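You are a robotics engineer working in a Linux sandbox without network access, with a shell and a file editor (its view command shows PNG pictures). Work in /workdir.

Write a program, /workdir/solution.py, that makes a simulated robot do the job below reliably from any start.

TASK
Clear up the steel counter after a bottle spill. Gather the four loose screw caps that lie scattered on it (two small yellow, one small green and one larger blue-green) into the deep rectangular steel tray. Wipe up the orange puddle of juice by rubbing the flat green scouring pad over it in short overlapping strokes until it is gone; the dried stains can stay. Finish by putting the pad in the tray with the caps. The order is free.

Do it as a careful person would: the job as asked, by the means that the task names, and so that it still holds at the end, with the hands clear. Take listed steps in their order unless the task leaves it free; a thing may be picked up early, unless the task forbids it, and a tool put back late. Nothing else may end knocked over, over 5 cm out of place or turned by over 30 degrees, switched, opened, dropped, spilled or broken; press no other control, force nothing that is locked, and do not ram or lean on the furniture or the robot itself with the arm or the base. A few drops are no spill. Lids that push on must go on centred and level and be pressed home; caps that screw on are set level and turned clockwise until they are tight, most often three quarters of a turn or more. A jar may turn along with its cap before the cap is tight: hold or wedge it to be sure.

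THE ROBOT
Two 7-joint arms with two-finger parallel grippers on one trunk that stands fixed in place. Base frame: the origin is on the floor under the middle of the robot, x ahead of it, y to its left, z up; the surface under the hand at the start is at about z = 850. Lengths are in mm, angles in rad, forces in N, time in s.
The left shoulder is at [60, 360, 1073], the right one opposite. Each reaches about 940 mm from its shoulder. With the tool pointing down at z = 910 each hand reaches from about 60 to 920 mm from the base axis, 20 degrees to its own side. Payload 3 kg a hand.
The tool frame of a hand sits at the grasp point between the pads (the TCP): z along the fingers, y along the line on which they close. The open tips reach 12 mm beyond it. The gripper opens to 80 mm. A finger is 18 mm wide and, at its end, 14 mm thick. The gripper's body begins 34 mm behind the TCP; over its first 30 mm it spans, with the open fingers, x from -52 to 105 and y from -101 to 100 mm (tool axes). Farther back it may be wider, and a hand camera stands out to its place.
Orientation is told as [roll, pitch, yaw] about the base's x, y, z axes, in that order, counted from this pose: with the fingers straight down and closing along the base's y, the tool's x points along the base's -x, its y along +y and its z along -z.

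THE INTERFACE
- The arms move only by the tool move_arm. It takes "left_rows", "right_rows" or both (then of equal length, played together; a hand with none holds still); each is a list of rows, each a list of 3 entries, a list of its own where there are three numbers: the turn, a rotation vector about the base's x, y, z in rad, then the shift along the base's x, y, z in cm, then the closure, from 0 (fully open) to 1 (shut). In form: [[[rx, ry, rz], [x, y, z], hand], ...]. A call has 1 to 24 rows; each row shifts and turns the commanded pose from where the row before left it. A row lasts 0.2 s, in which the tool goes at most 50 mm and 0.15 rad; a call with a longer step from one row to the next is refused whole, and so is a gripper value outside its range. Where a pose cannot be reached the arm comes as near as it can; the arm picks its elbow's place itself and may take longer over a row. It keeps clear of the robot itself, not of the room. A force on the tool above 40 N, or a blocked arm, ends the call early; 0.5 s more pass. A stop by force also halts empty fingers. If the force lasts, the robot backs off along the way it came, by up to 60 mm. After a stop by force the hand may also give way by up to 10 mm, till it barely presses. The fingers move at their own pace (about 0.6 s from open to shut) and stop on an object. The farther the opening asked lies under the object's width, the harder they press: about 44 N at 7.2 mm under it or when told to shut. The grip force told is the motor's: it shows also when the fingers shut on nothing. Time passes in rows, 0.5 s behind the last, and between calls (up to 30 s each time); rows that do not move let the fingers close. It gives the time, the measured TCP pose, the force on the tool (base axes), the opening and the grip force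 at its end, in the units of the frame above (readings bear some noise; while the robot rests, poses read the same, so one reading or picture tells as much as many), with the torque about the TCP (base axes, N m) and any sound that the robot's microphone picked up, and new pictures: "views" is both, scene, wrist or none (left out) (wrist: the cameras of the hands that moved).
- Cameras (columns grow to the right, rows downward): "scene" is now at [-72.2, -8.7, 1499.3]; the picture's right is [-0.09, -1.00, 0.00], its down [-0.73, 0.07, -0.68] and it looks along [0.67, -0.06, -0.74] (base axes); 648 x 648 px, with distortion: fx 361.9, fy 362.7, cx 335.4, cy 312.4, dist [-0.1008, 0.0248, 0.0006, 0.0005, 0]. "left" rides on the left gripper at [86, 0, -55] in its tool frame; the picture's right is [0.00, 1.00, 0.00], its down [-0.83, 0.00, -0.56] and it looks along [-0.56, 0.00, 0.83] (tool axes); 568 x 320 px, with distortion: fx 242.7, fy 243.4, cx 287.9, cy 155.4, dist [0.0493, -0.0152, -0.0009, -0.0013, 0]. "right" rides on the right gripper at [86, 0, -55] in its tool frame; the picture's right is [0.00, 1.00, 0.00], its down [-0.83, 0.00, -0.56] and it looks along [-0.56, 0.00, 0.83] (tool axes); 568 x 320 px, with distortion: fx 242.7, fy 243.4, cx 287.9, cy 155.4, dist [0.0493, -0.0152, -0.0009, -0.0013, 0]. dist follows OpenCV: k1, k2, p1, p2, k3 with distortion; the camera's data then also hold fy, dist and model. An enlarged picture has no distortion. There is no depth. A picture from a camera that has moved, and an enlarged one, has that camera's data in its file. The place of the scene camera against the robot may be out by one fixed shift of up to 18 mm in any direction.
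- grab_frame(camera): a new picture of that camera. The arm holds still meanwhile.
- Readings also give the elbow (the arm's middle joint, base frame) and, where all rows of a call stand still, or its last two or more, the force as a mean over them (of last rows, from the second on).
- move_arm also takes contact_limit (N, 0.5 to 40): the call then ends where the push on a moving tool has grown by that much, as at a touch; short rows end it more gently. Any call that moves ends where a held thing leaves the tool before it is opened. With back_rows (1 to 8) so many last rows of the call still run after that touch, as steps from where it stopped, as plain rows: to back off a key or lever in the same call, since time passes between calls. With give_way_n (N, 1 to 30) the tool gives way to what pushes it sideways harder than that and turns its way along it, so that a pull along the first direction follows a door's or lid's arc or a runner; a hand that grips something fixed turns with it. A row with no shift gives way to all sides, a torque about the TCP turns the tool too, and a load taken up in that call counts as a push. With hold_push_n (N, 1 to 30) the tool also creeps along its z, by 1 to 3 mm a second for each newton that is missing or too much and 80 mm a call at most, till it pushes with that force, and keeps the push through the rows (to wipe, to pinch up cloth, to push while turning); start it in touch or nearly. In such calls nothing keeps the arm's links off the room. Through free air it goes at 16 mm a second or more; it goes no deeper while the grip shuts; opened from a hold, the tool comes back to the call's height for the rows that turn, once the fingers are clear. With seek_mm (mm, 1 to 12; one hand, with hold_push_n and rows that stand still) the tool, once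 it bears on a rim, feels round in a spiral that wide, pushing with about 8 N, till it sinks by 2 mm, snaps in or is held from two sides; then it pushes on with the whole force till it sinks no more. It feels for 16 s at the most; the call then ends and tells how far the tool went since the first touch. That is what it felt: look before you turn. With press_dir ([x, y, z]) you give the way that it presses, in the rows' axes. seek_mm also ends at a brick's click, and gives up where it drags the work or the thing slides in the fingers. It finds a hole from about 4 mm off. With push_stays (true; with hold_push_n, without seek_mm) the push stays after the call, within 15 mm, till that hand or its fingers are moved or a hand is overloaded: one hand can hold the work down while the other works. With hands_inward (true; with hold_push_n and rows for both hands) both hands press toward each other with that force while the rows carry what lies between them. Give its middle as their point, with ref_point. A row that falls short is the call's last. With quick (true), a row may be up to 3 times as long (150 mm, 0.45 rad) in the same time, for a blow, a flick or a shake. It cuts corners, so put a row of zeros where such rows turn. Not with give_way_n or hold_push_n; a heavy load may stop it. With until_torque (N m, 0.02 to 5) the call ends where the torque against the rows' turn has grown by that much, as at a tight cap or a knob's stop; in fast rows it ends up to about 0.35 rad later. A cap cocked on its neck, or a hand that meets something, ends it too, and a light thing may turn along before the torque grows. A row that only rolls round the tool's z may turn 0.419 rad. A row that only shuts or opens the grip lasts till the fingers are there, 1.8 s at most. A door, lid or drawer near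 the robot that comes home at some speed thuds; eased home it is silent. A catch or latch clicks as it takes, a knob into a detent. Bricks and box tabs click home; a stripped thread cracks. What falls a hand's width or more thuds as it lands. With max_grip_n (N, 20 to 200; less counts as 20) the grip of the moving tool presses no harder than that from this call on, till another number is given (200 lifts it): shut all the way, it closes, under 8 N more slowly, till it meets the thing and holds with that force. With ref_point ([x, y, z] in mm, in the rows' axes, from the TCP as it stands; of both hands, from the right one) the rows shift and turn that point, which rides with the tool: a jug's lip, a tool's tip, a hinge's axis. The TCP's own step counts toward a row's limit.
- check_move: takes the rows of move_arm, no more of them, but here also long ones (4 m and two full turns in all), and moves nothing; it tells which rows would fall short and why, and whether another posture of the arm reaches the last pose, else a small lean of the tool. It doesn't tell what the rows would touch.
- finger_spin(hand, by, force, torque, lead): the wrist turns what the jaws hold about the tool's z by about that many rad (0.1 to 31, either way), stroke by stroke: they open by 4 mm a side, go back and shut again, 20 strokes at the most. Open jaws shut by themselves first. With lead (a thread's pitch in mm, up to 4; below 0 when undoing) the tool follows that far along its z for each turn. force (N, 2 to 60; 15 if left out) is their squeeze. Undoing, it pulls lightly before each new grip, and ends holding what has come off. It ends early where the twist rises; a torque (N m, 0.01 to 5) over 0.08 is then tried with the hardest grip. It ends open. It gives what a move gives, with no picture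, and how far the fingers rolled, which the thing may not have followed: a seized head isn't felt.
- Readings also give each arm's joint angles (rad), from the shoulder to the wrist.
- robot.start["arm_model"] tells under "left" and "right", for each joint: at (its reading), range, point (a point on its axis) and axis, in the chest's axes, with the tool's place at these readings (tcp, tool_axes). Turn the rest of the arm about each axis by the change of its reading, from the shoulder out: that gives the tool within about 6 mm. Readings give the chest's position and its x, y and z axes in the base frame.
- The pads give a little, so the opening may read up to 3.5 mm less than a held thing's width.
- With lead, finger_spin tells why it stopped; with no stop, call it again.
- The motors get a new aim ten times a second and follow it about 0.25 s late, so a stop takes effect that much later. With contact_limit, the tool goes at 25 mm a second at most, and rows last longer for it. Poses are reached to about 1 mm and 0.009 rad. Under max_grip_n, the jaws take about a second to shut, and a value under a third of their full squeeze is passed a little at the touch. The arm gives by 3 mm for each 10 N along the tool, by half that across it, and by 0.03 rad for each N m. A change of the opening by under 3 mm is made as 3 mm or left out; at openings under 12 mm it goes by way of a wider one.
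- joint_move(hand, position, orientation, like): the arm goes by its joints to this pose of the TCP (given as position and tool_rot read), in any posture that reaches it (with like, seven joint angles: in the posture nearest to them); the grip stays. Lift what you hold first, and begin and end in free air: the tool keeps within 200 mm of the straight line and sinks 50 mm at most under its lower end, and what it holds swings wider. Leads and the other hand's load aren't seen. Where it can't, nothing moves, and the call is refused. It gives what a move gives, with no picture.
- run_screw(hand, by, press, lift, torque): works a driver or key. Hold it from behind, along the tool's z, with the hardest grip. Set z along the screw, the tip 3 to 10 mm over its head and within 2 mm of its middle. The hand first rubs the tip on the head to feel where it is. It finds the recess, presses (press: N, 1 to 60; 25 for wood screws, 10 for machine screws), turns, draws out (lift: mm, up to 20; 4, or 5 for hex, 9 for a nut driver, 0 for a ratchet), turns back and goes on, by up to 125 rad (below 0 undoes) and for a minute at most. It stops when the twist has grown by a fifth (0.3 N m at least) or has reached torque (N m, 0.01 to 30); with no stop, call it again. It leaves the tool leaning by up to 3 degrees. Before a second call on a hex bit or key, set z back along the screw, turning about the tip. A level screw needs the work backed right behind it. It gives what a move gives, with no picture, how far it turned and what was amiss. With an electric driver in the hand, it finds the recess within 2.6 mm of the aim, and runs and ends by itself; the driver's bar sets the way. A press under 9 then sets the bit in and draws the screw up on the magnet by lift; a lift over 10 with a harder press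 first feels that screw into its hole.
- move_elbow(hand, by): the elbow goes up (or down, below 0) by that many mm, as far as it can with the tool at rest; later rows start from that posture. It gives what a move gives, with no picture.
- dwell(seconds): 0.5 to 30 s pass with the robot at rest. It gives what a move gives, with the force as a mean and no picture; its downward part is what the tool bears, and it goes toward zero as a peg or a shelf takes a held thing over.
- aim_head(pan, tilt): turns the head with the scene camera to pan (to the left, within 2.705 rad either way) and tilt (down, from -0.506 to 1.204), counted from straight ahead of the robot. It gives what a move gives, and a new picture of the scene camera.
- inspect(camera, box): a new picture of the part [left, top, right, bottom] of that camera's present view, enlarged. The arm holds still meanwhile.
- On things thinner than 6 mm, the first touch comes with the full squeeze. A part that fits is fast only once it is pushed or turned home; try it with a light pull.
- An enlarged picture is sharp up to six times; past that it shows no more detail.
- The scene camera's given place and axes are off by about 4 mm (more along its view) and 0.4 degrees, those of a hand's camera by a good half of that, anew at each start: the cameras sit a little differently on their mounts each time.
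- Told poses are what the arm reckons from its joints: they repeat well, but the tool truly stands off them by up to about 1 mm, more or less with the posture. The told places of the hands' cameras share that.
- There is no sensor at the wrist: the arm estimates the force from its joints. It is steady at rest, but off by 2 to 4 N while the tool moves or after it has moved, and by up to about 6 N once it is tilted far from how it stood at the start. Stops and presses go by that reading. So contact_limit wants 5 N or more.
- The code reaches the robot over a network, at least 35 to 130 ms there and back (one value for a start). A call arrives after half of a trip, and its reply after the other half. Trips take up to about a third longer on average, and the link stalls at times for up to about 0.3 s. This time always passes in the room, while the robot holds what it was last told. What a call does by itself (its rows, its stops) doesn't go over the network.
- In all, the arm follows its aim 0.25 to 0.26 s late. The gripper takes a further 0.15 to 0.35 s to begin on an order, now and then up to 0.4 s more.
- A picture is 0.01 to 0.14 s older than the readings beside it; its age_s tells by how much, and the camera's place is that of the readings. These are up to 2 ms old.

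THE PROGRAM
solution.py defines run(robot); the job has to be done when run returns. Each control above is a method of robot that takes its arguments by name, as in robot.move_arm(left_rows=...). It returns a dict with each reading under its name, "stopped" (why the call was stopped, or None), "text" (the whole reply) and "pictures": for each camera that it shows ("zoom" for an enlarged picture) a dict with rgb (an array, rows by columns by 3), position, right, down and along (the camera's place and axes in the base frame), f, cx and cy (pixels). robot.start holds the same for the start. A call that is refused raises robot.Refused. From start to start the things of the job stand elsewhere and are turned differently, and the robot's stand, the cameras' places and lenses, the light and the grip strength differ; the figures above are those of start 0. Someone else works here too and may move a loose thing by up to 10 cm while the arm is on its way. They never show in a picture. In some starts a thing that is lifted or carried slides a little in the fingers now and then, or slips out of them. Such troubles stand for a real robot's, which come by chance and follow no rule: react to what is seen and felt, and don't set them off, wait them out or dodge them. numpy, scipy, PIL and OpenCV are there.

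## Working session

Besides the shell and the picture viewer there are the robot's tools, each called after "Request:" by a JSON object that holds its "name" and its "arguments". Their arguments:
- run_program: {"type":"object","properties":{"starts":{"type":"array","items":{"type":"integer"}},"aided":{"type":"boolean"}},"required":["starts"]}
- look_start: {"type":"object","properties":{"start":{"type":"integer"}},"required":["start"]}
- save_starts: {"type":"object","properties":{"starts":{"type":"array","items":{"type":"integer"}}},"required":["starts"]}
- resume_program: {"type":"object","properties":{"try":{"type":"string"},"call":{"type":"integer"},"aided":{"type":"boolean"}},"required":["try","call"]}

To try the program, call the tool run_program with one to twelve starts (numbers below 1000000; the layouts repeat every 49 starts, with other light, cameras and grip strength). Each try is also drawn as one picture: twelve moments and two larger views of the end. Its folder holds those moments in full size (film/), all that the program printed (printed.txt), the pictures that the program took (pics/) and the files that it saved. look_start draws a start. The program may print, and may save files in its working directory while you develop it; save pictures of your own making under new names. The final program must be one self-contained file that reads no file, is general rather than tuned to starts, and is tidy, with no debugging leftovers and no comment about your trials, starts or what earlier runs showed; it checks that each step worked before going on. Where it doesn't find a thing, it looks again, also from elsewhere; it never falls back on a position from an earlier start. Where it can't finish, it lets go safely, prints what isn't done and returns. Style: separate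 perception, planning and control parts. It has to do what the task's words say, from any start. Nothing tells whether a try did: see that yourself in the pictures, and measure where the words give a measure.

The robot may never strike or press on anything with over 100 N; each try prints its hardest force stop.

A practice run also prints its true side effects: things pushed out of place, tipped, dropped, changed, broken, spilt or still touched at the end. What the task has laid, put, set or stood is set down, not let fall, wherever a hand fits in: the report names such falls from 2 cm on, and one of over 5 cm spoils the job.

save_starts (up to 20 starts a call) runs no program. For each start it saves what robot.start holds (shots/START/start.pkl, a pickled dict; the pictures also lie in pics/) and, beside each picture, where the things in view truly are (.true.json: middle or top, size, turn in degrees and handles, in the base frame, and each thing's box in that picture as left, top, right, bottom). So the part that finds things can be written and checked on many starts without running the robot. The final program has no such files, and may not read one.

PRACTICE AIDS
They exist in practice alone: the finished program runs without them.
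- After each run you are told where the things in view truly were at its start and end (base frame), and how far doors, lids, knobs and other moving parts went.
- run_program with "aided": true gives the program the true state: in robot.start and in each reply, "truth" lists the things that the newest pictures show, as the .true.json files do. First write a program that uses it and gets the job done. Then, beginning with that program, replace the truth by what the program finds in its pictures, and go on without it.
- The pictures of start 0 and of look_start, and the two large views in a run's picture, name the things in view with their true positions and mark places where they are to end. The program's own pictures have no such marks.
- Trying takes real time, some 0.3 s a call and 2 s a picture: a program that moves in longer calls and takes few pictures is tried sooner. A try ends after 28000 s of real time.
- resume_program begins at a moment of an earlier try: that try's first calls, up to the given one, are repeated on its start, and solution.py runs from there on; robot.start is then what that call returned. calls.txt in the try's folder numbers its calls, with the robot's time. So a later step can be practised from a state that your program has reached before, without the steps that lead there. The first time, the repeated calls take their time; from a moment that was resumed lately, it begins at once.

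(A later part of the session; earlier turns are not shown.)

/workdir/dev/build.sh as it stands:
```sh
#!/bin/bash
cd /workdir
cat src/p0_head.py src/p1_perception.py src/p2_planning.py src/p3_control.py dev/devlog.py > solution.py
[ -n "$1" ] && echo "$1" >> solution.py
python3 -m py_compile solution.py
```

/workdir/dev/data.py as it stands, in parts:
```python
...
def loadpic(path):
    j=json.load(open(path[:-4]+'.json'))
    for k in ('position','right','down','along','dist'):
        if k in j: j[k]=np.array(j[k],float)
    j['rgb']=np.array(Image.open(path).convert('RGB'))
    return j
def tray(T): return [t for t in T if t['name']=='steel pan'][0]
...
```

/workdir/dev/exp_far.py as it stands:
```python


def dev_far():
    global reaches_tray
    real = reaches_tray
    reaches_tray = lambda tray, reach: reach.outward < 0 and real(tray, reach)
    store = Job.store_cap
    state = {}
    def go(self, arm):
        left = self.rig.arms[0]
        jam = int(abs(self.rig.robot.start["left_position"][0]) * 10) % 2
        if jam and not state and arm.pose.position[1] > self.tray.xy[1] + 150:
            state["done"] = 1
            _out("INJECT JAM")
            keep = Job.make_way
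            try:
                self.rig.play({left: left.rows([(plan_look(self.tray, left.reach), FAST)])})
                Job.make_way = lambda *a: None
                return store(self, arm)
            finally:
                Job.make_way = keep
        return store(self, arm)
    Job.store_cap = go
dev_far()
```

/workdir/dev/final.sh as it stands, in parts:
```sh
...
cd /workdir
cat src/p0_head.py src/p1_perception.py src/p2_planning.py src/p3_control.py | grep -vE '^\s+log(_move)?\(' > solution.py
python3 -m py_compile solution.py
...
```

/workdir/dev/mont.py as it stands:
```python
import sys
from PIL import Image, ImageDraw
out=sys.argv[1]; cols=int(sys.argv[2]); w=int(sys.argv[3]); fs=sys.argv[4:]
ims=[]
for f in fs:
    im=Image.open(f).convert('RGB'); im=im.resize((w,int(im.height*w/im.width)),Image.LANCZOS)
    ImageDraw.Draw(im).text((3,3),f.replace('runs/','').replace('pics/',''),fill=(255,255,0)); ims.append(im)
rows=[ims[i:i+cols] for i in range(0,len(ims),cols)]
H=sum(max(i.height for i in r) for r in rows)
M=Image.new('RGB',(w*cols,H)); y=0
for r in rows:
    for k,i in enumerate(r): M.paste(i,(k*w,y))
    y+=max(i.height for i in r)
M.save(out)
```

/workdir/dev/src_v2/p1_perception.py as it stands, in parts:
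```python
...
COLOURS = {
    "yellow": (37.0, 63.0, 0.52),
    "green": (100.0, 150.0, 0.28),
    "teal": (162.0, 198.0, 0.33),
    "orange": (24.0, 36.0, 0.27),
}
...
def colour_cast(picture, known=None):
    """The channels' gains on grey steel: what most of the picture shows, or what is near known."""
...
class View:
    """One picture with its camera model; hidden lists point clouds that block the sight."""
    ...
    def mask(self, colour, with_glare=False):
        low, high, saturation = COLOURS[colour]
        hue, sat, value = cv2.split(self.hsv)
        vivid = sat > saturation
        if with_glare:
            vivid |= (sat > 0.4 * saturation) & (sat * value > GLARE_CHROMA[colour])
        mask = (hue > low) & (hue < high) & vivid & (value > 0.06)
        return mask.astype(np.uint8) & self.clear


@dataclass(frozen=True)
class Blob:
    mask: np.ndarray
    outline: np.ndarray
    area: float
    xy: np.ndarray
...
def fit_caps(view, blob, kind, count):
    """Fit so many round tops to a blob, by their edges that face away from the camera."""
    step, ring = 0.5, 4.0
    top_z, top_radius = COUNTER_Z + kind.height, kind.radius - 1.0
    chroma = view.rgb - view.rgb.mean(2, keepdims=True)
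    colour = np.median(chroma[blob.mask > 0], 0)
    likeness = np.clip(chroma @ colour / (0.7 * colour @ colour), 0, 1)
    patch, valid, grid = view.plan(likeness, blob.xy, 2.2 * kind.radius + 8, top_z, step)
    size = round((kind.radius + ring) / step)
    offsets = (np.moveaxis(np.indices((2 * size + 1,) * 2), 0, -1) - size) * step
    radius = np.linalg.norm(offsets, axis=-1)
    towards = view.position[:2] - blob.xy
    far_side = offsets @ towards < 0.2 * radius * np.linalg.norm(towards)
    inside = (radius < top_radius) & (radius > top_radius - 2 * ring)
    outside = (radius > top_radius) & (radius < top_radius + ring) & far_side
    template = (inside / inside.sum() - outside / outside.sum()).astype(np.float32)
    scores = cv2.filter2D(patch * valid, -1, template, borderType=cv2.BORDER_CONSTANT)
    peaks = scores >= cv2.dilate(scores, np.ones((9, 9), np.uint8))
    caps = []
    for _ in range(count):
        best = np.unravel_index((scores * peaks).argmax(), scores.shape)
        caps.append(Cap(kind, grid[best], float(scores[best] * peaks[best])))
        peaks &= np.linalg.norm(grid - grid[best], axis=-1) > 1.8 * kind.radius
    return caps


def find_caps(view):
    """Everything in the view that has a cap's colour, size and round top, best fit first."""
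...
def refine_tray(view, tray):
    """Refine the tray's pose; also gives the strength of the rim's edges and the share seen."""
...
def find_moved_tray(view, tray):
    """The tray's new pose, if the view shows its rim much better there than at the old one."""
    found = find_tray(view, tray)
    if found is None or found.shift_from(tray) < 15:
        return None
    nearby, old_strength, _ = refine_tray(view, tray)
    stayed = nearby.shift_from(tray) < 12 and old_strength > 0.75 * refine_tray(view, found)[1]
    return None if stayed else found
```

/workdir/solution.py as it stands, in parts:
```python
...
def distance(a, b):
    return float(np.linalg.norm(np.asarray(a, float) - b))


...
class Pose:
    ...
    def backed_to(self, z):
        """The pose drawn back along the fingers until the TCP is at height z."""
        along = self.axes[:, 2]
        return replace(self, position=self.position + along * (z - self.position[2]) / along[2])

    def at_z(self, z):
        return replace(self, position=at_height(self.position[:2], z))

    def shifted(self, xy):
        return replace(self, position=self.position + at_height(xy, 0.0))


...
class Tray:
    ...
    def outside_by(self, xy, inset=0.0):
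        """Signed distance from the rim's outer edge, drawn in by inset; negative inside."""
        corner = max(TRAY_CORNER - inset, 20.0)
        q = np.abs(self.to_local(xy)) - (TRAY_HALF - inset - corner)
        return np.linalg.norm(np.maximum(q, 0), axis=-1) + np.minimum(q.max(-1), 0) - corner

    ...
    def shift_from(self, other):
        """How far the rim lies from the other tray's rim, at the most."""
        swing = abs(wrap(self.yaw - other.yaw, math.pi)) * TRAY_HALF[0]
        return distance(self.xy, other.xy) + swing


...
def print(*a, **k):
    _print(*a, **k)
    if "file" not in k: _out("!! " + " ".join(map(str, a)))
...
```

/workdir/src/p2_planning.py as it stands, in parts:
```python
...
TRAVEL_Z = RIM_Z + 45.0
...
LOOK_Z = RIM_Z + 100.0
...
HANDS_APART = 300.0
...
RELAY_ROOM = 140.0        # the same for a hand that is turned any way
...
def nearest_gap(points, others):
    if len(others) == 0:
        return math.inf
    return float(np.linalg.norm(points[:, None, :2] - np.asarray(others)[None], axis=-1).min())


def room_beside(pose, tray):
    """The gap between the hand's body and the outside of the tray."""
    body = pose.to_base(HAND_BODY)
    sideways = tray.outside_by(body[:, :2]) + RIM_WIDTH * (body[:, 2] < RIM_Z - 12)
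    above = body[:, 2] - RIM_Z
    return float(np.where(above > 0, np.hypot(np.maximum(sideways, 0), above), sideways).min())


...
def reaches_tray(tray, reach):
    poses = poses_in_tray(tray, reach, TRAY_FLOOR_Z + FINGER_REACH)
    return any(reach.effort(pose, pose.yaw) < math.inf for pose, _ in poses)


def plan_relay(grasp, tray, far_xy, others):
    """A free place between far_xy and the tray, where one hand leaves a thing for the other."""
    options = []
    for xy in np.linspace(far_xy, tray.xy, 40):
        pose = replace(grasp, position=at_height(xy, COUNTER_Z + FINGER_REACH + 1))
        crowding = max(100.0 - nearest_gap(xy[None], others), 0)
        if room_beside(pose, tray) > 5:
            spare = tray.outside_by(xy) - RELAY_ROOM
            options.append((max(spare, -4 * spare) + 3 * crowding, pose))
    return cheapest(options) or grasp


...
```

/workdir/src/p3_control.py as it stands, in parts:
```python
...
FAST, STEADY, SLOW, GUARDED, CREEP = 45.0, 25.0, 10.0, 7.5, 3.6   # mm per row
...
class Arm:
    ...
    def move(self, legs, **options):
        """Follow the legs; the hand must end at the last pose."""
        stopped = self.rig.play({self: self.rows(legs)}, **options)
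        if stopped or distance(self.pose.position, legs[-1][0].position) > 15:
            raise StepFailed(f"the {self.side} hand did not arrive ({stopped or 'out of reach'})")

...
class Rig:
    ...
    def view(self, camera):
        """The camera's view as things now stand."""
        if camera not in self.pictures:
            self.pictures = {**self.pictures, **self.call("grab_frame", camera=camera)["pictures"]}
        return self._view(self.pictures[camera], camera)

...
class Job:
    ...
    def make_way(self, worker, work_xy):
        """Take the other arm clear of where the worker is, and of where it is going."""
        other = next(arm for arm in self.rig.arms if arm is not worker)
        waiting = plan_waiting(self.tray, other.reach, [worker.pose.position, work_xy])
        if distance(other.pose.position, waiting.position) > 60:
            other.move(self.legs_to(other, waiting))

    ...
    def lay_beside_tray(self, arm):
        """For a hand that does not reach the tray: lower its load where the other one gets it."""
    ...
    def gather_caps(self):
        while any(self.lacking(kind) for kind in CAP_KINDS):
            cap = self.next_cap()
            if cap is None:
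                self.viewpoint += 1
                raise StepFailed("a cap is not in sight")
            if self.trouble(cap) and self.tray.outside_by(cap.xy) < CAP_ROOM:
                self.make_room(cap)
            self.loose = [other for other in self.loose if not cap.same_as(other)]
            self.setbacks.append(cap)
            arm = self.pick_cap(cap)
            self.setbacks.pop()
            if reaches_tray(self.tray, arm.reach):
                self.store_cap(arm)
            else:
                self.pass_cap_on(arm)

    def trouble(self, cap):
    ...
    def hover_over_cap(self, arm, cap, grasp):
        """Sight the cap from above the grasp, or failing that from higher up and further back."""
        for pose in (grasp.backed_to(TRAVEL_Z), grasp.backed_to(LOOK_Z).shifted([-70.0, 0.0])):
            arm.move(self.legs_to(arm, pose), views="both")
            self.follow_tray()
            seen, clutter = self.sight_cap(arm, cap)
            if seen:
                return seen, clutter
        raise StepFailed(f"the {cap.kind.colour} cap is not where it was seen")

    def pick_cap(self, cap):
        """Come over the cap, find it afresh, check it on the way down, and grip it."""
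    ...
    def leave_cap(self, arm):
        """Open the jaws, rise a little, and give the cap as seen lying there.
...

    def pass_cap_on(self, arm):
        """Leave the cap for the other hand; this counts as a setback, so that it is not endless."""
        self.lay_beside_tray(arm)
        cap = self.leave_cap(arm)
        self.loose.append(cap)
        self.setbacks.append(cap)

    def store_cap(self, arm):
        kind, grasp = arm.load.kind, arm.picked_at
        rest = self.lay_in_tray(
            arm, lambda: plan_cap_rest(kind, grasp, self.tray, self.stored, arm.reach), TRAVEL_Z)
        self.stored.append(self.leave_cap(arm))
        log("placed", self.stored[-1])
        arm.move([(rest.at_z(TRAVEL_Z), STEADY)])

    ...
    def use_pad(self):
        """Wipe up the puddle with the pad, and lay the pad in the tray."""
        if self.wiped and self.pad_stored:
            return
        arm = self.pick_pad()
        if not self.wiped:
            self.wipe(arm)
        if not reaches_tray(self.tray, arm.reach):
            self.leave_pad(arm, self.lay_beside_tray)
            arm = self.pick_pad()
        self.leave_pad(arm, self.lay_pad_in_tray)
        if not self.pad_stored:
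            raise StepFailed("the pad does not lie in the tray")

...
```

View /workdir/dev/b.png

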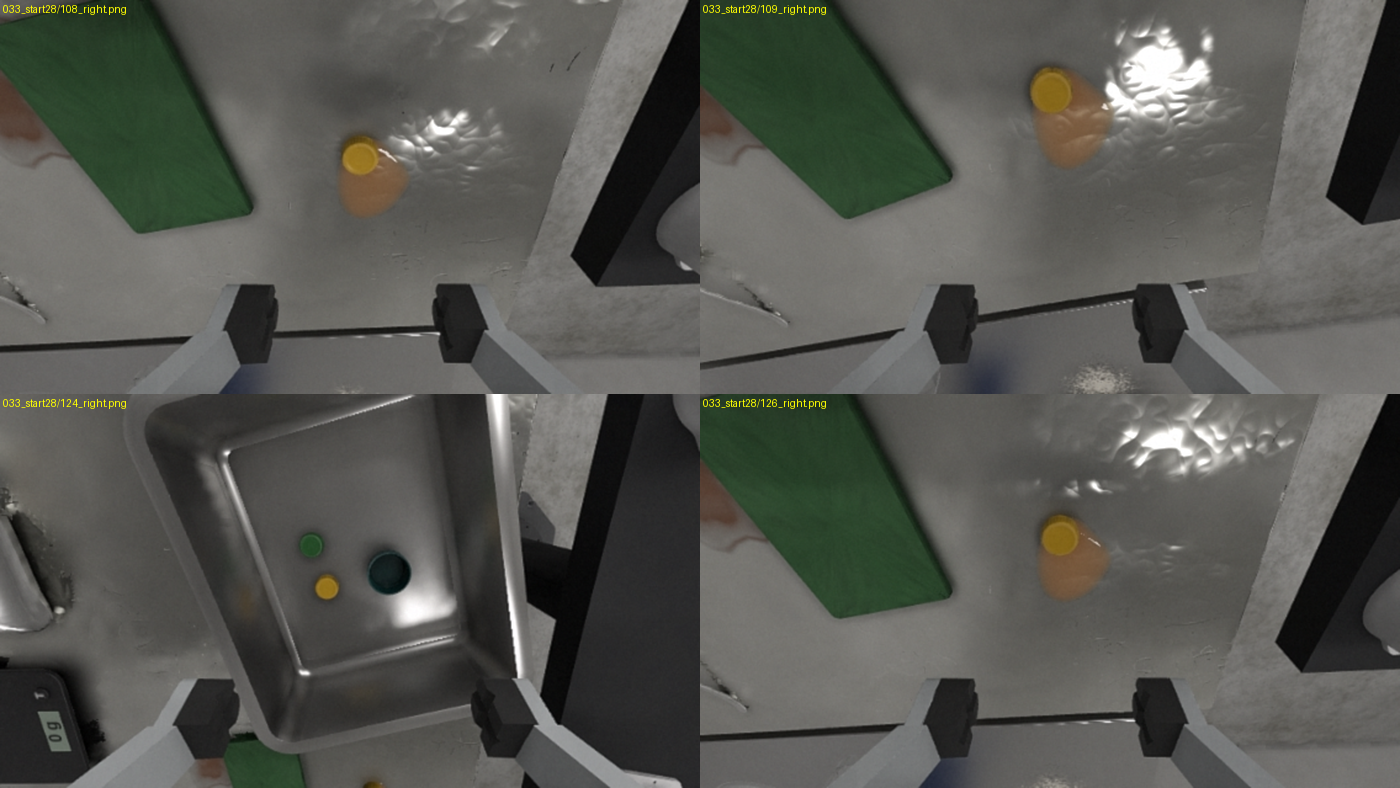

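```bash
cd /workdir; python3 - <<'E'
def sub(path, old, new):
    s=open(path).read(); assert s.count(old)==1,(s.count(old),old); open(path,'w').write(s.replace(old,new))
V='src/p1_perception.py'; P='src/p2_planning.py'; C='src/p3_control.py'
sub(V,'''    likeness = np.clip(chroma @ colour / (0.7 * colour @ colour), 0, 1)
''','''    likeness = np.clip(chroma @ colour / (0.7 * colour @ colour), 0, 1)
    likeness[view.other_than(kind.colour)] = 0
''')
sub(V,'''        return mask.astype(np.uint8) & self.clear
''','''        return mask.astype(np.uint8) & self.clear

    def other_than(self, colour):
        """Where the picture has a distinct colour that is not this one."""
        low, high, _ = COLOURS[colour]
        hue, sat, _ = cv2.split(self.hsv)
        return ((hue < low) | (hue > high)) & (sat > 0.27)
''')
sub(V,'''    nearby, old_strength, _ = refine_tray(view, tray)
    stayed = nearby.shift_from(tray) < 12 and old_strength > 0.75 * refine_tray(view, found)[1]
    return None if stayed else found
''','''    _, strength, seen = refine_tray(view, found)
    nearby, old_strength, _ = refine_tray(view, tray)
    stayed = nearby.shift_from(tray) < 12 and old_strength > 0.75 * strength
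    return None if stayed or strength * seen < 0.5 else found
''')
sub(C,'''            if reaches_tray(self.tray, arm.reach):
                self.store_cap(arm)
            else:
                self.pass_cap_on(arm)
''','''            if not reaches_tray(self.tray, arm.reach):
                self.lay_beside_tray(arm)
                arm = self.pick_cap(self.leave_cap(arm))
            self.store_cap(arm)
''')
s=open(C).read()
a=s.index('    def pass_cap_on('); b=s.index('    def store_cap(')
open(C,'w').write(s[:a]+s[b:])
sub(C,'''        for pose in (grasp.backed_to(TRAVEL_Z), grasp.backed_to(LOOK_Z).shifted([-70.0, 0.0])):
''','''        self.make_way(arm, cap.xy)
        for pose in (grasp.backed_to(TRAVEL_Z), grasp.backed_to(LOOK_Z).shifted([-70.0, 0.0])):
''')
sub(C,'''        if distance(other.pose.position, waiting.position) > 60:
''','''        if abs(other.pose.position[1] - worker.pose.position[1]) < HANDS_APART / 2:
            other.move([(other.pose.at_z(other.pose.position[2] + 60), STEADY)])
        if distance(other.pose.position, waiting.position) > 60:
''')
sub(P,'''        crowding = max(100.0 - nearest_gap(xy[None], others), 0)
        if room_beside(pose, tray) > 5:
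            spare = tray.outside_by(xy) - RELAY_ROOM
            options.append((max(spare, -4 * spare) + 3 * crowding, pose))
''','''        gap = nearest_gap(xy[None], others)
        if gap > 55 and room_beside(pose, tray) > 5:
            spare = tray.outside_by(xy) - RELAY_ROOM
            options.append((max(spare, -4 * spare) - 2 * min(gap, 100), pose))
''')
E
dev/final.sh; cp solution.py dev/new_sol.py
cat > dev/t25.py <<'E'
import sys,glob,numpy as np,cv2
sys.path.insert(0,'/workdir/dev')
import new_sol as N, final_v2 as O, data
from multiprocessing import Pool
def one(f):
    cv2.setNumThreads(1)
    p=data.loadpic(f); cam=f.split('_')[-1][:-4]
    t=N.colour_cast(data.loadpic(f[:f.rindex('/')]+f'/000_{cam}.png'))
    a=O.find_caps(O.View(p,t)); b=N.find_caps(N.View(p,t))
    out=[]
    for c in a:
        m=[d for d in b if d.kind.colour==c.kind.colour and N.distance(d.xy,c.xy)<8]
        out.append((f,c.kind.colour,c.xy.round(),c.fit,m[0].fit if m else None,N.distance(m[0].xy,c.xy) if m else None))
    for d in b:
        if not [c for c in a if d.kind.colour==c.kind.colour and N.distance(d.xy,c.xy)<8]: out.append((f,d.kind.colour,d.xy.round(),None,d.fit,None))
    return out
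F=[f for r in ('029','030','033_start28','021') for f in sorted(glob.glob(f'/workdir/runs/{r}*/pics/*.png')) if 'zoom' not in f and '3805' not in f]
print(len(F))
with Pool(2) as P: R=[x for r in P.map(one,F,20) for x in r]
for col in ('yellow','green','teal'):
    m=np.array([(r[4]-r[3],r[5]) for r in R if r[1]==col and r[5] is not None])
    print(col,len(m),'dfit',np.percentile(m[:,0],[0,1,10,50,90,100]).round(3),'shift',np.percentile(m[:,1],[50,90,99,100]).round(1))
for r in R:
    if r[5] is None or r[5]>1.6 or abs(r[4]-r[3])>0.12: print(r[0][14:],r[1],r[2],*[x if x is None else round(x,2) for x in r[3:]])
E
time python3 dev/t25.py | cut -c1-130 | head -120
```

```text
used once: []
long: [] lines 1526
1586
yellow 1836 dfit [-0.107 -0.004  0.     0.     0.006  0.491] shift [0.  0.1 1.8 5. ]
green 1408 dfit [-0.128 -0.006  0.     0.     0.007  0.155] shift [0.  0.5 1.6 7. ]
teal 794 dfit [-0.21  -0.122  0.     0.     0.     0.352] shift [0.  0.  2.1 5.5]
029_start252794/pics/061_scene.png yellow [611.  17.] 0.47 0.4 5.02
029_start252794/pics/099_left.png teal [ 468. -120.] 0.61 0.73 0.53
029_start267791/pics/029_scene.png green [329.  75.] 0.7 0.7 2.06
029_start267791/pics/069_scene.png green [ 578. -228.] 0.58 0.61 2.06
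029_start267791/pics/071_left.png teal [ 633. -130.] 0.66 0.79 0.0
029_start267791/pics/076_right.png teal [ 653. -117.] 0.66 0.54 2.24
029_start267791/pics/078_right.png teal [ 654. -117.] 0.66 0.54 1.58
029_start268284/pics/029_scene.png green [716. 166.] 0.53 0.51 7.02
029_start268284/pics/071_left.png teal [ 511. -158.] 0.58 None None
029_start268284/pics/071_left.png teal [ 478. -116.] None 0.5 None
029_start268284/pics/076_left.png teal [ 466. -137.] 0.74 0.59 0.16
029_start268284/pics/076_right.png teal [ 466. -121.] 0.53 0.7 1.58
029_start268284/pics/078_left.png teal [ 467. -137.] 0.76 0.6 0.36
029_start268284/pics/078_right.png teal [ 465. -122.] 0.54 0.72 1.0
029_start2712/pics/075_scene.png yellow [ 695. -151.] 0.52 None None
029_start2712/pics/075_scene.png green [ 665. -152.] 0.52 None None
029_start2712/pics/075_scene.png green [ 642. -182.] None 0.53 None
029_start2712/pics/078_left.png green [506. -39.] 0.44 0.46 6.5
029_start2712/pics/081_right.png teal [ 532. -172.] 0.53 0.8 2.06
029_start2712/pics/083_right.png teal [ 532. -171.] 0.52 0.8 2.01
029_start277906/pics/073_scene.png teal [ 494. -242.] 0.45 None None
029_start277906/pics/073_scene.png teal [ 449. -228.] None 0.58 None
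029_start277906/pics/078_right.png teal [ 455. -247.] 0.47 0.81 3.93
029_start277906/pics/080_right.png teal [ 455. -247.] 0.47 0.83 3.82
029_start35585/pics/078_right.png teal [ 633. -190.] 0.71 0.5 0.28
029_start35585/pics/078_scene.png teal [ 644. -212.] 0.63 0.48 1.0
029_start35585/pics/080_right.png teal [ 632. -189.] 0.72 0.51 0.78
029_start35585/pics/080_scene.png teal [ 644. -212.] 0.63 0.46 2.06
029_start396863/pics/010_scene.png green [252.  39.] 0.65 0.69 2.06
029_start396863/pics/074_scene.png green [252.  38.] 0.65 0.69 2.06
029_start396863/pics/079_scene.png yellow [ 424. -234.] 0.55 0.69 2.55
029_start396863/pics/081_scene.png yellow [ 425. -235.] 0.55 0.69 3.04
030_start137/pics/078_scene.png yellow [ 532. -197.] 0.48 0.66 3.16
030_start137/pics/080_scene.png yellow [ 532. -197.] 0.47 0.66 2.55
030_start16353/pics/035_scene.png teal [ 573. -224.] 0.51 0.59 3.54
030_start16353/pics/051_left.png green [ 518. -178.] 0.75 None None
030_start16353/pics/051_left.png green [ 489. -184.] None 0.9 None
030_start16353/pics/053_scene.png green [ 519. -184.] 0.64 None None
030_start16353/pics/053_scene.png green [ 491. -192.] None 0.65 None
030_start16353/pics/070_scene.png green [ 519. -184.] 0.64 None None
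030_start16353/pics/070_scene.png green [ 491. -193.] None 0.64 None
030_start16353/pics/072_left.png teal [ 560. -220.] 0.44 0.58 0.5
030_start16353/pics/072_scene.png green [ 519. -184.] 0.64 None None
030_start16353/pics/072_scene.png green [ 491. -193.] None 0.65 None
030_start245180/pics/073_left.png teal [ 523. -107.] 0.4 0.54 1.0
030_start245180/pics/078_scene.png teal [ 576. -139.] 0.57 None None
030_start245180/pics/078_scene.png green [ 608. -279.] 0.45 None None
030_start245180/pics/078_scene.png green [ 606. -293.] None 0.52 None
030_start245180/pics/078_scene.png teal [ 539. -102.] None 0.39 None
030_start245180/pics/080_scene.png teal [ 576. -139.] 0.57 None None
030_start245180/pics/080_scene.png green [ 605. -292.] 0.46 None None
030_start245180/pics/080_scene.png green [ 582. -277.] None 0.49 None
030_start245180/pics/080_scene.png teal [ 538. -101.] None 0.38 None
030_start29441/pics/053_scene.png green [ 565. -211.] 0.58 None None
030_start29441/pics/053_scene.png green [ 554. -241.] None 0.58 None
030_start29441/pics/072_left.png teal [ 620. -174.] 0.54 0.67 0.0
030_start29441/pics/072_scene.png green [ 566. -212.] 0.57 None None
030_start29441/pics/072_scene.png green [ 553. -240.] None 0.58 None
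030_start29441/pics/077_left.png yellow [ 511. -197.] 0.52 0.53 2.5
030_start29441/pics/079_left.png yellow [ 511. -197.] 0.52 0.54 1.8
030_start38/pics/084_left.png teal [589. -39.] 0.51 0.67 0.0
030_start398067/pics/073_left.png teal [ 532. -154.] 0.39 0.53 0.0
030_start441084/pics/073_left.png teal [ 412. -208.] 0.36 0.53 0.71
030_start441084/pics/073_scene.png yellow [ 505. -269.] 0.57 0.66 2.69
030_start58880/pics/001_scene.png green [425. 128.] 0.63 0.67 2.24
030_start58880/pics/003_scene.png green [425. 128.] 0.63 0.66 2.06
030_start58880/pics/015_scene.png green [425. 128.] 0.64 0.7 2.24
030_start58880/pics/029_scene.png green [425. 128.] 0.64 0.66 2.06
030_start710537/pics/072_left.png teal [ 475. -120.] 0.46 0.59 0.0
030_start925554/pics/039_left.png yellow [ 495. -180.] 0.44 None None
030_start925554/pics/039_left.png yellow [ 471. -191.] None 0.43 None
030_start965/pics/072_left.png teal [ 665. -216.] 0.51 0.65 0.5
030_start965/pics/072_scene.png teal [ 734. -239.] 0.53 None None
030_start965/pics/072_scene.png teal [ 690. -227.] None 0.59 None
030_start965/pics/077_right.png teal [ 677. -243.] 0.62 0.77 0.12
030_start965/pics/079_left.png teal [ 676. -254.] 0.75 0.64 1.79
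030_start965/pics/079_right.png teal [ 678. -243.] 0.62 0.77 0.63
030_start965/pics/079_scene.png teal [ 707. -263.] 0.58 0.64 2.69
033_start28/pics/098_right.png green [507. 162.] 0.69 0.85 0.5
033_start28/pics/098_right.png yellow [485. 219.] 0.42 None None
033_start28/pics/098_right.png yellow [503. 191.] None 0.85 None
033_start28/pics/098_scene.png green [530. 186.] 0.57 None None
033_start28/pics/098_scene.png green [530. 159.] None 0.56 None
033_start28/pics/100_right.png yellow [494. 222.] 0.55 None None
033_start28/pics/100_right.png yellow [501. 193.] None 0.79 None
033_start28/pics/103_scene.png yellow [528. 195.] 0.5 0.61 2.24
033_start28/pics/108_right.png yellow [508. 223.] 0.37 None None
033_start28/pics/108_right.png yellow [503. 196.] None 0.91 None
033_start28/pics/108_scene.png yellow [527. 195.] 0.5 0.63 1.5
033_start28/pics/109_right.png yellow [505. 196.] 0.43 0.91 2.12
033_start28/pics/109_scene.png yellow [528. 196.] 0.51 0.66 2.83
033_start28/pics/111_right.png yellow [491. 221.] 0.48 None None
033_start28/pics/111_right.png yellow [501. 195.] None 0.96 None
033_start28/pics/112_right.png yellow [484. 222.] 0.44 None None
033_start28/pics/112_right.png yellow [502. 195.] None 0.77 None
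033_start28/pics/114_right.png yellow [486. 219.] 0.52 None None
033_start28/pics/114_right.png yellow [500. 193.] None 0.92 None
033_start28/pics/123_left.png yellow [504. 191.] 0.62 0.76 1.0
033_start28/pics/126_right.png yellow [508. 223.] 0.4 None None
033_start28/pics/126_right.png yellow [503. 195.] None 0.92 None
033_start28/pics/128_right.png yellow [505. 222.] 0.46 None None
033_start28/pics/128_right.png yellow [503. 194.] None 0.94 None
033_start28/pics/136_left.png yellow [504. 191.] 0.61 0.75 1.12
033_start28/pics/136_scene.png yellow [528. 195.] 0.52 0.61 1.8
033_start28/pics/139_right.png yellow [508. 223.] 0.39 None None
033_start28/pics/139_right.png yellow [503. 195.] None 0.91 None
033_start28/pics/141_right.png yellow [505. 222.] 0.45 None None
033_start28/pics/141_right.png yellow [503. 194.] None 0.94 None
033_start28/pics/149_left.png yellow [504. 191.] 0.61 0.77 1.23
033_start28/pics/149_scene.png yellow [528. 195.] 0.52 0.64 2.0
033_start28/pics/152_right.png yellow [508. 223.] 0.39 None None
033_start28/pics/152_right.png yellow [503. 195.] None 0.91 None
033_start28/pics/152_scene.png yellow [528. 195.] 0.51 0.65 2.83
033_start28/pics/154_right.png yellow [503. 195.] 0.45 0.94 0.71
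033_start28/pics/155_right.png yellow [504. 196.] 0.42 0.91 2.12
033_start28/pics/155_scene.png yellow [528. 195.] 0.5 0.62 1.58
real	2m36.169s
user	4m45.187s
sys	0m20.428s
```

```bash
cd /workdir; dev/build.sh; cat dev/exp_far.py >> solution.py; python3 -m py_compile solution.py
```

```text
(no output)
```

Request:
{"name": "run_program", "arguments": {"starts": [28,1,26,3854,27,58880], "aided": true}}

```text
start 28: the program ran to its end; ended at 296 s after 100 calls; force stops 0; side effects: none; picture: runs/034_start28/film.png
truly, at the start (base frame, mm): lid middle [447.0, 80.0, 855.0], turned -90.0 degrees; steel pan middle [530.0, -156.0, 900.0], turned -75.0 degrees; lid middle [477.0, -400.0, 855.0], turned -90.0 degrees; lid middle [577.0, -410.0, 861.0], turned -90.0 degrees; lid middle [547.0, 90.0, 855.0], turned -90.0 degrees; scouring pad middle [650.0, 170.0, 855.0]; teaspoon middle [857.0, 300.0, 857.0], turned -80.0 degrees; tumbler middle [770.0, 500.0, 896.0], turned -90.0 degrees
truly, at the end (base frame, mm): lid middle [509.0, -114.0, 859.0], turned -5.0 degrees; steel pan middle [530.0, -156.0, 900.0], turned -75.0 degrees; lid middle [561.0, -88.0, 865.0], turned -171.0 degrees; lid middle [512.0, -82.0, 859.0], turned -91.0 degrees; scouring pad middle [545.0, -170.0, 864.0]; nail brush middle [687.0, -550.0, 867.0], turned -102.0 degrees
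truly, parts that move: kitchen scale tare button slides from 0 (shut) to 2 (open) mm: -0 at the start, -0 to -0 on the way, -0 at the end; fridge power switch turns from -9 (shut) to 9 (open) degrees: 9 at the start, 9 to 9 on the way, 9 at the end; fridge thermostat dial turns from -60 (shut) to 60 (open) degrees: 0 at the start, 0 to 0 on the way, 0 at the end; first fridge door turns from 0 (shut) to 105 (open) degrees: 0 at the start, 0 to 0 on the way, 0 at the end
The caps and the pad are in the tray, and the puddle is wiped up.

start 1: the program ran to its end; ended at 294 s after 102 calls; force stops 0; side effects: none; picture: runs/034_start1/film.png
truly, at the start (base frame, mm): lid middle [431.0, 80.0, 855.0], turned -90.0 degrees; steel pan middle [536.0, -89.0, 900.0], turned 0.0 degrees; lid middle [461.0, -400.0, 855.0], turned -90.0 degrees; lid middle [561.0, -410.0, 861.0], turned -90.0 degrees; lid middle [531.0, 90.0, 855.0], turned -90.0 degrees; scouring pad middle [700.0, 170.0, 855.0]; mug middle [940.0, -330.0, 1497.0], turned -140.0 degrees
truly, at the end (base frame, mm): lid middle [603.0, -85.0, 859.0], turned 178.0 degrees; steel pan middle [536.0, -89.0, 900.0], turned 0.0 degrees; lid middle [475.0, -78.0, 859.0], turned -93.0 degrees; lid middle [593.0, -27.0, 865.0], turned -97.0 degrees; lid middle [451.0, -89.0, 859.0], turned 2.0 degrees; scouring pad middle [518.0, -73.0, 863.0]; nail brush middle [671.0, -550.0, 867.0], turned -102.0 degrees
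truly, parts that move: kitchen scale tare button slides from 0 (shut) to 2 (open) mm: -0 at the start, -0 to -0 on the way, -0 at the end; fridge power switch turns from -9 (shut) to 9 (open) degrees: 9 at the start, 9 to 9 on the way, 9 at the end; fridge thermostat dial turns from -60 (shut) to 60 (open) degrees: 0 at the start, 0 to 0 on the way, 0 at the end; first fridge door turns from 0 (shut) to 105 (open) degrees: 0 at the start, 0 to 0 on the way, 0 at the end
The caps and the pad are in the tray, and the puddle is wiped up.

start 26: the program ran to its end; ended at 254 s after 91 calls; force stops 0; side effects: none; picture: runs/034_start26/film.png
truly, at the start (base frame, mm): lid middle [368.0, 80.0, 855.0], turned -90.0 degrees; steel pan middle [519.0, -101.0, 900.0], turned -175.0 degrees; lid middle [398.0, -400.0, 855.0], turned -90.0 degrees; lid middle [498.0, -410.0, 861.0], turned -90.0 degrees; lid middle [468.0, 90.0, 855.0], turned -90.0 degrees; scouring pad middle [650.0, 170.0, 855.0]
truly, at the end (base frame, mm): lid middle [606.0, -96.0, 859.0], turned -60.0 degrees; steel pan middle [519.0, -101.0, 900.0], turned -175.0 degrees; lid middle [581.0, -84.0, 859.0], turned -81.0 degrees; lid middle [468.0, -47.0, 865.0], turned -121.0 degrees; lid middle [453.0, -109.0, 859.0], turned -1.0 degrees; scouring pad middle [528.0, -95.0, 869.0]; nail brush middle [608.0, -550.0, 867.0], turned -102.0 degrees
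truly, parts that move: kitchen scale tare button slides from 0 (shut) to 2 (open) mm: -0 at the start, -0 to -0 on the way, -0 at the end; fridge power switch turns from -9 (shut) to 9 (open) degrees: 9 at the start, 9 to 9 on the way, 9 at the end; fridge thermostat dial turns from -60 (shut) to 60 (open) degrees: 0 at the start, 0 to 0 on the way, 0 at the end; first fridge door turns from 0 (shut) to 105 (open) degrees: 0 at the start, 0 to 0 on the way, 0 at the end
The caps and the pad are in the tray, and the puddle is wiped up.

start 3854: the program ran to its end; ended at 320 s after 121 calls; force stops 0; side effects: none; picture: runs/034_start3854/film.png
truly, at the start (base frame, mm): lid middle [497.0, 30.0, 855.0], turned -90.0 degrees; steel pan middle [665.0, -240.0, 900.0], turned -5.0 degrees; lid middle [527.0, -450.0, 855.0], turned -90.0 degrees; lid middle [627.0, -460.0, 861.0], turned -90.0 degrees; lid middle [597.0, 40.0, 855.0], turned -90.0 degrees; scouring pad middle [700.0, 120.0, 855.0]; nail brush middle [737.0, -600.0, 867.0], turned -102.0 degrees
truly, at the end (base frame, mm): lid middle [593.0, -232.0, 859.0], turned -20.0 degrees; steel pan middle [665.0, -240.0, 900.0], turned -6.0 degrees; lid middle [732.0, -234.0, 859.0], turned -92.0 degrees; lid middle [625.0, -171.0, 865.0], turned -113.0 degrees; lid middle [754.0, -252.0, 859.0], turned 106.0 degrees; scouring pad middle [682.0, -229.0, 869.0]; nail brush middle [737.0, -600.0, 867.0], turned -102.0 degrees
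truly, parts that move: kitchen scale tare button slides from 0 (shut) to 2 (open) mm: -0 at the start, -0 to -0 on the way, -0 at the end; fridge power switch turns from -9 (shut) to 9 (open) degrees: 9 at the start, 9 to 9 on the way, 9 at the end; fridge thermostat dial turns from -60 (shut) to 60 (open) degrees: 0 at the start, 0 to 0 on the way, 0 at the end; first fridge door turns from 0 (shut) to 105 (open) degrees: 0 at the start, 0 to 0 on the way, 0 at the end
Looking again: the right hand did not arrive (stopped in row 5 (right hand): the held thing left the tool; the commanded pose is now the measured one).
Looking again: the right hand did not arrive (out of reach).
Looking again: the right hand did not arrive (stopped in row 8 (right hand): the held thing left the tool; the commanded pose is now the measured one).
The caps and the pad are in the tray, and the puddle is wiped up.

start 27: the program ran to its end; ended at 261 s after 98 calls; force stops 0; side effects: none; picture: runs/034_start27/film.png
truly, at the start (base frame, mm): lid middle [314.0, 80.0, 855.0], turned -90.0 degrees; steel pan middle [407.0, -201.0, 900.0], turned -88.0 degrees; lid middle [344.0, -400.0, 855.0], turned -90.0 degrees; lid middle [444.0, -410.0, 861.0], turned -90.0 degrees; lid middle [414.0, 90.0, 855.0], turned -90.0 degrees; scouring pad middle [600.0, 170.0, 855.0]; hand scoop middle [774.0, -170.0, 871.0], turned -85.0 degrees; used mug middle [804.0, -370.0, 897.0], turned 110.0 degrees; sanitiser bottle trigger middle [918.0, -433.0, 1075.0], turned to -0.0 degrees (shut 0.0, open 20.0); teaspoon middle [724.0, 300.0, 857.0], turned -80.0 degrees; lid middle [904.0, -230.0, 956.0], turned -90.0 degrees; clear tub lid middle [874.0, 290.0, 956.0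], turned -87.0 degrees; kitchen scale tare button middle [768.0, 15.0, 869.0], slid to -0.0 (shut 0.0, open 2.0); nail brush middle [554.0, -550.0, 867.0], turned -102.0 degrees; soda crystals tub middle [904.0, -230.0, 904.0], turned -90.0 degrees; clear tub middle [874.0, 290.0, 900.0], turned -87.0 degrees
truly, at the end (base frame, mm): lid middle [391.0, -248.0, 859.0], turned 31.0 degrees; steel pan middle [407.0, -201.0, 900.0], turned -88.0 degrees; lid middle [444.0, -258.0, 865.0], turned 168.0 degrees; lid middle [404.0, -115.0, 859.0], turned -104.0 degrees; scouring pad middle [418.0, -184.0, 863.0]; nail brush middle [554.0, -550.0, 867.0], turned -102.0 degrees
truly, parts that move: sanitiser bottle trigger turns from 0 (shut) to 20 (open) degrees: -0 at the start, -0 to -0 on the way, -0 at the end; kitchen scale tare button slides from 0 (shut) to 2 (open) mm: -0 at the start, -0 to -0 on the way, -0 at the end; fridge power switch turns from -9 (shut) to 9 (open) degrees: 9 at the start, 9 to 9 on the way, 9 at the end; first fridge door turns from 0 (shut) to 105 (open) degrees: 0 at the start, 0 to 0 on the way, 0 at the end; fridge thermostat dial turns from -60 (shut) to 60 (open) degrees: 0 at the start, 0 to 0 on the way, 0 at the end
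Looking again: the right hand did not arrive (out of reach).
The caps and the pad are in the tray, and the puddle is wiped up.

start 58880: the program ran to its end; ended at 270 s after 99 calls; force stops 0; side effects: none; picture: runs/034_start58880/film.png
truly, at the start (base frame, mm): lid middle [598.0, 130.0, 855.0], turned -90.0 degrees; steel pan middle [688.0, -121.0, 900.0], turned -16.0 degrees; lid middle [628.0, -350.0, 855.0], turned -90.0 degrees; lid middle [728.0, -360.0, 861.0], turned -90.0 degrees; lid middle [698.0, 140.0, 855.0], turned -90.0 degrees; scouring pad middle [800.0, 220.0, 855.0]; nail brush middle [838.0, -500.0, 867.0], turned -102.0 degrees
truly, at the end (base frame, mm): steel pan middle [688.0, -121.0, 900.0], turned -16.0 degrees; lid middle [760.0, -92.0, 865.0], turned -87.0 degrees; lid middle [757.0, -141.0, 859.0], turned -91.0 degrees; scouring pad middle [686.0, -86.0, 870.0]; nail brush middle [838.0, -500.0, 867.0], turned -102.0 degrees
truly, parts that move: kitchen scale tare button slides from 0 (shut) to 2 (open) mm: -0 at the start, -0 to -0 on the way, -0 at the end; fridge power switch turns from -9 (shut) to 9 (open) degrees: 9 at the start, 9 to 9 on the way, 9 at the end; fridge thermostat dial turns from -60 (shut) to 60 (open) degrees: 0 at the start, 0 to 0 on the way, 0 at the end; first fridge door turns from 0 (shut) to 105 (open) degrees: 0 at the start, 0 to 0 on the way, 0 at the end
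Looking again: the right hand did not arrive (out of reach).
The caps and the pad are in the tray, and the puddle is wiped up.
```

```bash
cd /workdir; for s in 58880 28 27; do echo == $s; grep -E "      T|pad placed|# rest" runs/034_start$s/log.txt | tail -14 | uniq | head -6 | cut -c1-170; done; grep -v "tray fit" runs/034_start3854/log.txt | grep -E "^!!|^  #|max_25|      T|INJECT" | awk '/^      T/{t=$0; next} {print substr($0,1,170)} /^!!|relay|placed|survey/{print substr(t,1,170)}' | head -60
```

```text
== 58880
      T lid[674, -69, 859] steel[688, -121, 900]y-16 lid[669, -106, 859] lid[733, -89, 865] lid[757, -141, 859] scour[796, 228, 890]
      T lid[674, -69, 859] steel[688, -121, 900]y-16 lid[669, -106, 859] lid[733, -89, 865] lid[757, -141, 859] scour[654, 179, 855]
  # pad placed Pad[652.1 177.1]97.4/0.93
      T lid[674, -69, 859] steel[688, -121, 900]y-16 lid[669, -106, 859] lid[733, -89, 865] lid[757, -141, 859] scour[654, 179, 855]
  # rest Pose[ 672.7 -106.5  868. ]y74l0 17.70 574.93
      T lid[674, -69, 859] steel[688, -121, 900]y-16 lid[669, -106, 859] lid[733, -89, 865] lid[757, -141, 859] scour[680, -82, 996]
== 28
      T lid[513, -131, 859] steel[530, -156, 900]y-75 lid[498, -188, 859] lid[564, -117, 865] lid[512, -82, 859] scour[652, 189, 889]
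      T lid[513, -131, 859] steel[530, -156, 900]y-75 lid[498, -188, 859] lid[564, -117, 865] lid[512, -82, 859] scour[505, 160, 855]
  # pad placed Pad[503.8 159.1]96.5/0.92
      T lid[513, -131, 859] steel[530, -156, 900]y-75 lid[564, -117, 865] lid[512, -82, 859] scour[505, 160, 855]
  # rest Pose[ 545.5 -169.1  868. ]y16l0 17.70 433.65
      T lid[513, -131, 859] steel[530, -156, 900]y-75 lid[498, -188, 859] lid[564, -117, 865] lid[512, -82, 859] scour[544, -171, 998]
== 27
      T lid[393, -228, 859] steel[407, -201, 900]y-88 lid[359, -180, 859] lid[449, -227, 865] lid[406, -136, 859] scour[608, 193, 889]
      T lid[393, -228, 859] steel[407, -201, 900]y-88 lid[359, -180, 859] lid[449, -227, 865] lid[406, -136, 859] scour[443, 99, 855]
  # pad placed Pad[443.   97.8]97.8/0.86
      T lid[393, -228, 859] steel[407, -201, 900]y-88 lid[359, -180, 859] lid[449, -227, 865] lid[406, -136, 859] scour[443, 99, 855]
  # rest Pose[ 416.9 -181.7  868. ]y2l0 17.70 310.86
      T lid[393, -228, 859] steel[407, -201, 900]y-88 lid[359, -180, 859] lid[449, -227, 865] lid[406, -136, 859] scour[417, -182, 996]
  # survey Tray[ 666.1 -238.4]174.6 stored [] loose [green[495.5  28.4]0.73x2 yellow[598.6  39.2]0.72x3 teal[ 629.7 -460. ]0.76x2 yellow[ 528.3 -448.4]0.76x2 green[324.7 
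      T lid[497, 30, 855] steel[665, -240, 900]y-5 lid[527, -450, 855] lid[627, -460, 861] lid[597, 40, 855] scour[700, 120, 855]
  # hover teal[ 626.8 -459. ]0.85x1 Pose[ 626.8 -459.   870. ]y85l0 38.81
  # near teal[ 626.3 -458.3]0.90x1
[21] t=20.5 r Pose[ 626.2 -458.8  870.5]y85l0 F=[ 1.1 -1.   0.6] w=46.9 g=22.7 max_25.0 
  # rest Pose[ 645.5 -191.2  865. ]y85l0 15.40 521.31
!! Looking again: the right hand did not arrive (stopped in row 5 (right hand): the held thing left the tool; the commanded pose is now the measured one).
      T lid[497, 30, 855] steel[665, -240, 900]y-5 lid[527, -450, 855] lid[628, -462, 861] lid[597, 40, 855] scour[700, 120, 855]
  # survey Tray[ 666.2 -238.4]174.8 stored [] loose [green[495.9  28. ]0.74x2 yellow[598.2  39.3]0.72x3 teal[ 629.5 -462.6]0.76x2 yellow[ 528.3 -448.7]0.75x2 green[326.4 
      T lid[497, 30, 855] steel[665, -240, 900]y-5 lid[527, -450, 855] lid[628, -462, 861] lid[597, 40, 855] scour[700, 120, 855]
  # hover teal[ 627.4 -461.1]0.85x1 Pose[ 627.4 -461.1  870. ]y85l0 40.82
  # near teal[ 626.8 -460.8]0.90x1
[42] t=43.0 r Pose[ 627.3 -460.8  869.6]y85l0 F=[ 0.9 -0.4  0.7] w=46.9 g=22.2 max_25.0 
  # rest Pose[ 645.4 -191.3  865. ]y85l0 15.40 521.20
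  # placed teal[ 645.3 -185.7]0.86x1
      T lid[497, 30, 855] steel[665, -240, 900]y-6 lid[527, -450, 855] lid[645, -193, 865] lid[597, 40, 855] scour[700, 120, 855]
  # hover yellow[ 526.7 -449. ]0.87x1 Pose[ 526.7 -449.   865.5]y85l0 37.89
  # near yellow[ 526.1 -448.4]0.90x1
[72] t=70.4 r Pose[ 526.7 -448.8  865.8]y85l0 F=[ 0.7 -0.4 -0.1] w=26.5 g=22.1 max_25.0 
  # rest Pose[ 692.  -230.7  865. ]y85l0 16.40 557.10
  # placed yellow[ 691.2 -225.3]0.87x1
      T lid[497, 30, 855] steel[665, -240, 900]y-6 lid[692, -231, 859] lid[645, -193, 865] lid[597, 40, 855] scour[700, 120, 855]
  # hover green[496.7  30.5]0.86x1 Pose[496.7  30.5 865.5]y105l0 28.53
  # near green[495.5  31.2]0.89x1
[104] t=98.0 r Pose[495.9  31.  865.9]y105l-0 F=[ 2.1 -1.3 -0.1] w=26.5 g=22.2 max_25.0 
INJECT JAM
  # rest Pose[ 591.5 -231.6  865. ]y175l0 11.40 458.80
!! Looking again: the right hand did not arrive (out of reach).
      T lid[496, 29, 928] steel[665, -240, 900]y-6 lid[692, -231, 859] lid[645, -193, 865] lid[597, 40, 855] scour[700, 120, 855]
  # survey Tray[ 665.2 -238.1]175.9 stored [yellow[ 693.5 -227.8]0.77x1 teal[ 645.6 -189.8]0.78x1] loose [green[495.2  27. ]0.74x2 yellow[599.1  38.6]0.73x3 green[323.   
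      T lid[496, 29, 855] steel[665, -240, 900]y-6 lid[692, -231, 859] lid[645, -193, 865] lid[597, 40, 855] scour[700, 120, 855]
  # hover green[496.   30.6]0.87x1 Pose[496.   30.6 865.5]y106l0 29.53
  # near green[494.4  30.8]0.89x1
[159] t=140.6 r Pose[495.   31.7 865.4]y106l0 F=[ 0.2 -0.9  0.2] w=26.5 g=22.8 max_25.0 
  # rest Pose[ 590.4 -232.7  865. ]y176l0 11.40 457.46
  # placed green[ 586.8 -232.8]0.88x1
      T lid[593, -232, 859] steel[665, -240, 900]y-6 lid[692, -231, 859] lid[645, -193, 865] lid[597, 40, 855] scour[700, 120, 855]
  # hover yellow[596.5  41.7]0.85x1 Pose[596.5  41.7 865.5]y86l0 36.61
  # near yellow[595.9  42. ]0.90x1
[199] t=169.1 r Pose[596.9  41.8 865.3]y86l1 F=[1.  0.2 0.5] w=26.2 g=22.5 max_25.0 
  # rest Pose[ 740.  -243.5  865. ]y-4l0 11.40 601.91
!! Looking again: the right hand did not arrive (stopped in row 8 (right hand): the held thing left the tool; the commanded pose is now the measured one).
      T lid[593, -232, 859] steel[665, -240, 900]y-6 lid[692, -231, 859] lid[645, -193, 865] lid[587, 41, 857]tilt177 scour[700, 120, 855]
  # survey Tray[ 665.6 -238.3]175.0 stored [yellow[ 693.2 -227.3]0.77x1 green[ 591.7 -229.9]0.82x1 teal[ 645.3 -189.5]0.78x1] loose [yellow[590.5  38.5]0.68x3 green[325.1
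      T lid[593, -232, 859] steel[665, -240, 900]y-6 lid[692, -231, 859] lid[645, -193, 865] lid[587, 41, 855]tilt180 scour[700, 120, 855]
  # hover yellow[587.2  45.3]0.79x1 Pose[587.2  45.3 865.5]y85l0 38.19
  # near yellow[586.5  45.3]0.81x1
[238] t=200.2 r Pose[587.   44.9 865.3]y85l-0 F=[ 1.  -1.1 -0.1] w=26.2 g=22.2 max_25.0 
  # rest Pose[ 740.3 -244.8  865. ]y-5l0 11.40 602.01
  # placed yellow[ 745.2 -245.5]0.78x1
      T lid[593, -232, 859] steel[665, -240, 900]y-6 lid[692, -231, 859] lid[645, -193, 865] lid[737, -245, 859]tilt180 scour[700, 120, 855]
  # pad hover Pad[701.3 122.8]97.8/0.93 Pose[701.3 122.8 871. ]y-82l0
  # pad near True
  # juice left 0 True
  # relay Pose[587.1  43.7 863. ]y-82l0 141.60
      T steel[665, -240, 900]y-6 lid[692, -231, 859] lid[645, -193, 865] lid[737, -245, 859]tilt180 scour[699, 142, 891]
  # pad placed Pad[582.6  42.1]97.4/0.89
      T steel[665, -240, 900]y-6 lid[692, -231, 859] lid[645, -193, 865] lid[737, -245, 859]tilt180 scour[580, 40, 855]
  # pad hover Pad[580.2  40.8]96.8/0.89 Pose[580.2  40.8 871. ]y97l0
  # pad near True
```

```bash
cd /workdir; L=""; for d in runs/030_start*; do z=$(ls $d/pics/*zoom*.png 2>/dev/null | tail -1); [ -n "$z" ] && L="$L $z"; done; python3 dev/mont.py dev/a.png 4 330 $L; L=""; for d in runs/030_start*; do case $d in *3805) continue;; esac; z=$(ls $d/pics/*_right.png $d/pics/*_left.png | sort | tail -3 | head -1); L="$L $z"; done; python3 dev/mont.py dev/b.png 3 480 $L
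```

```text
(no output)
```

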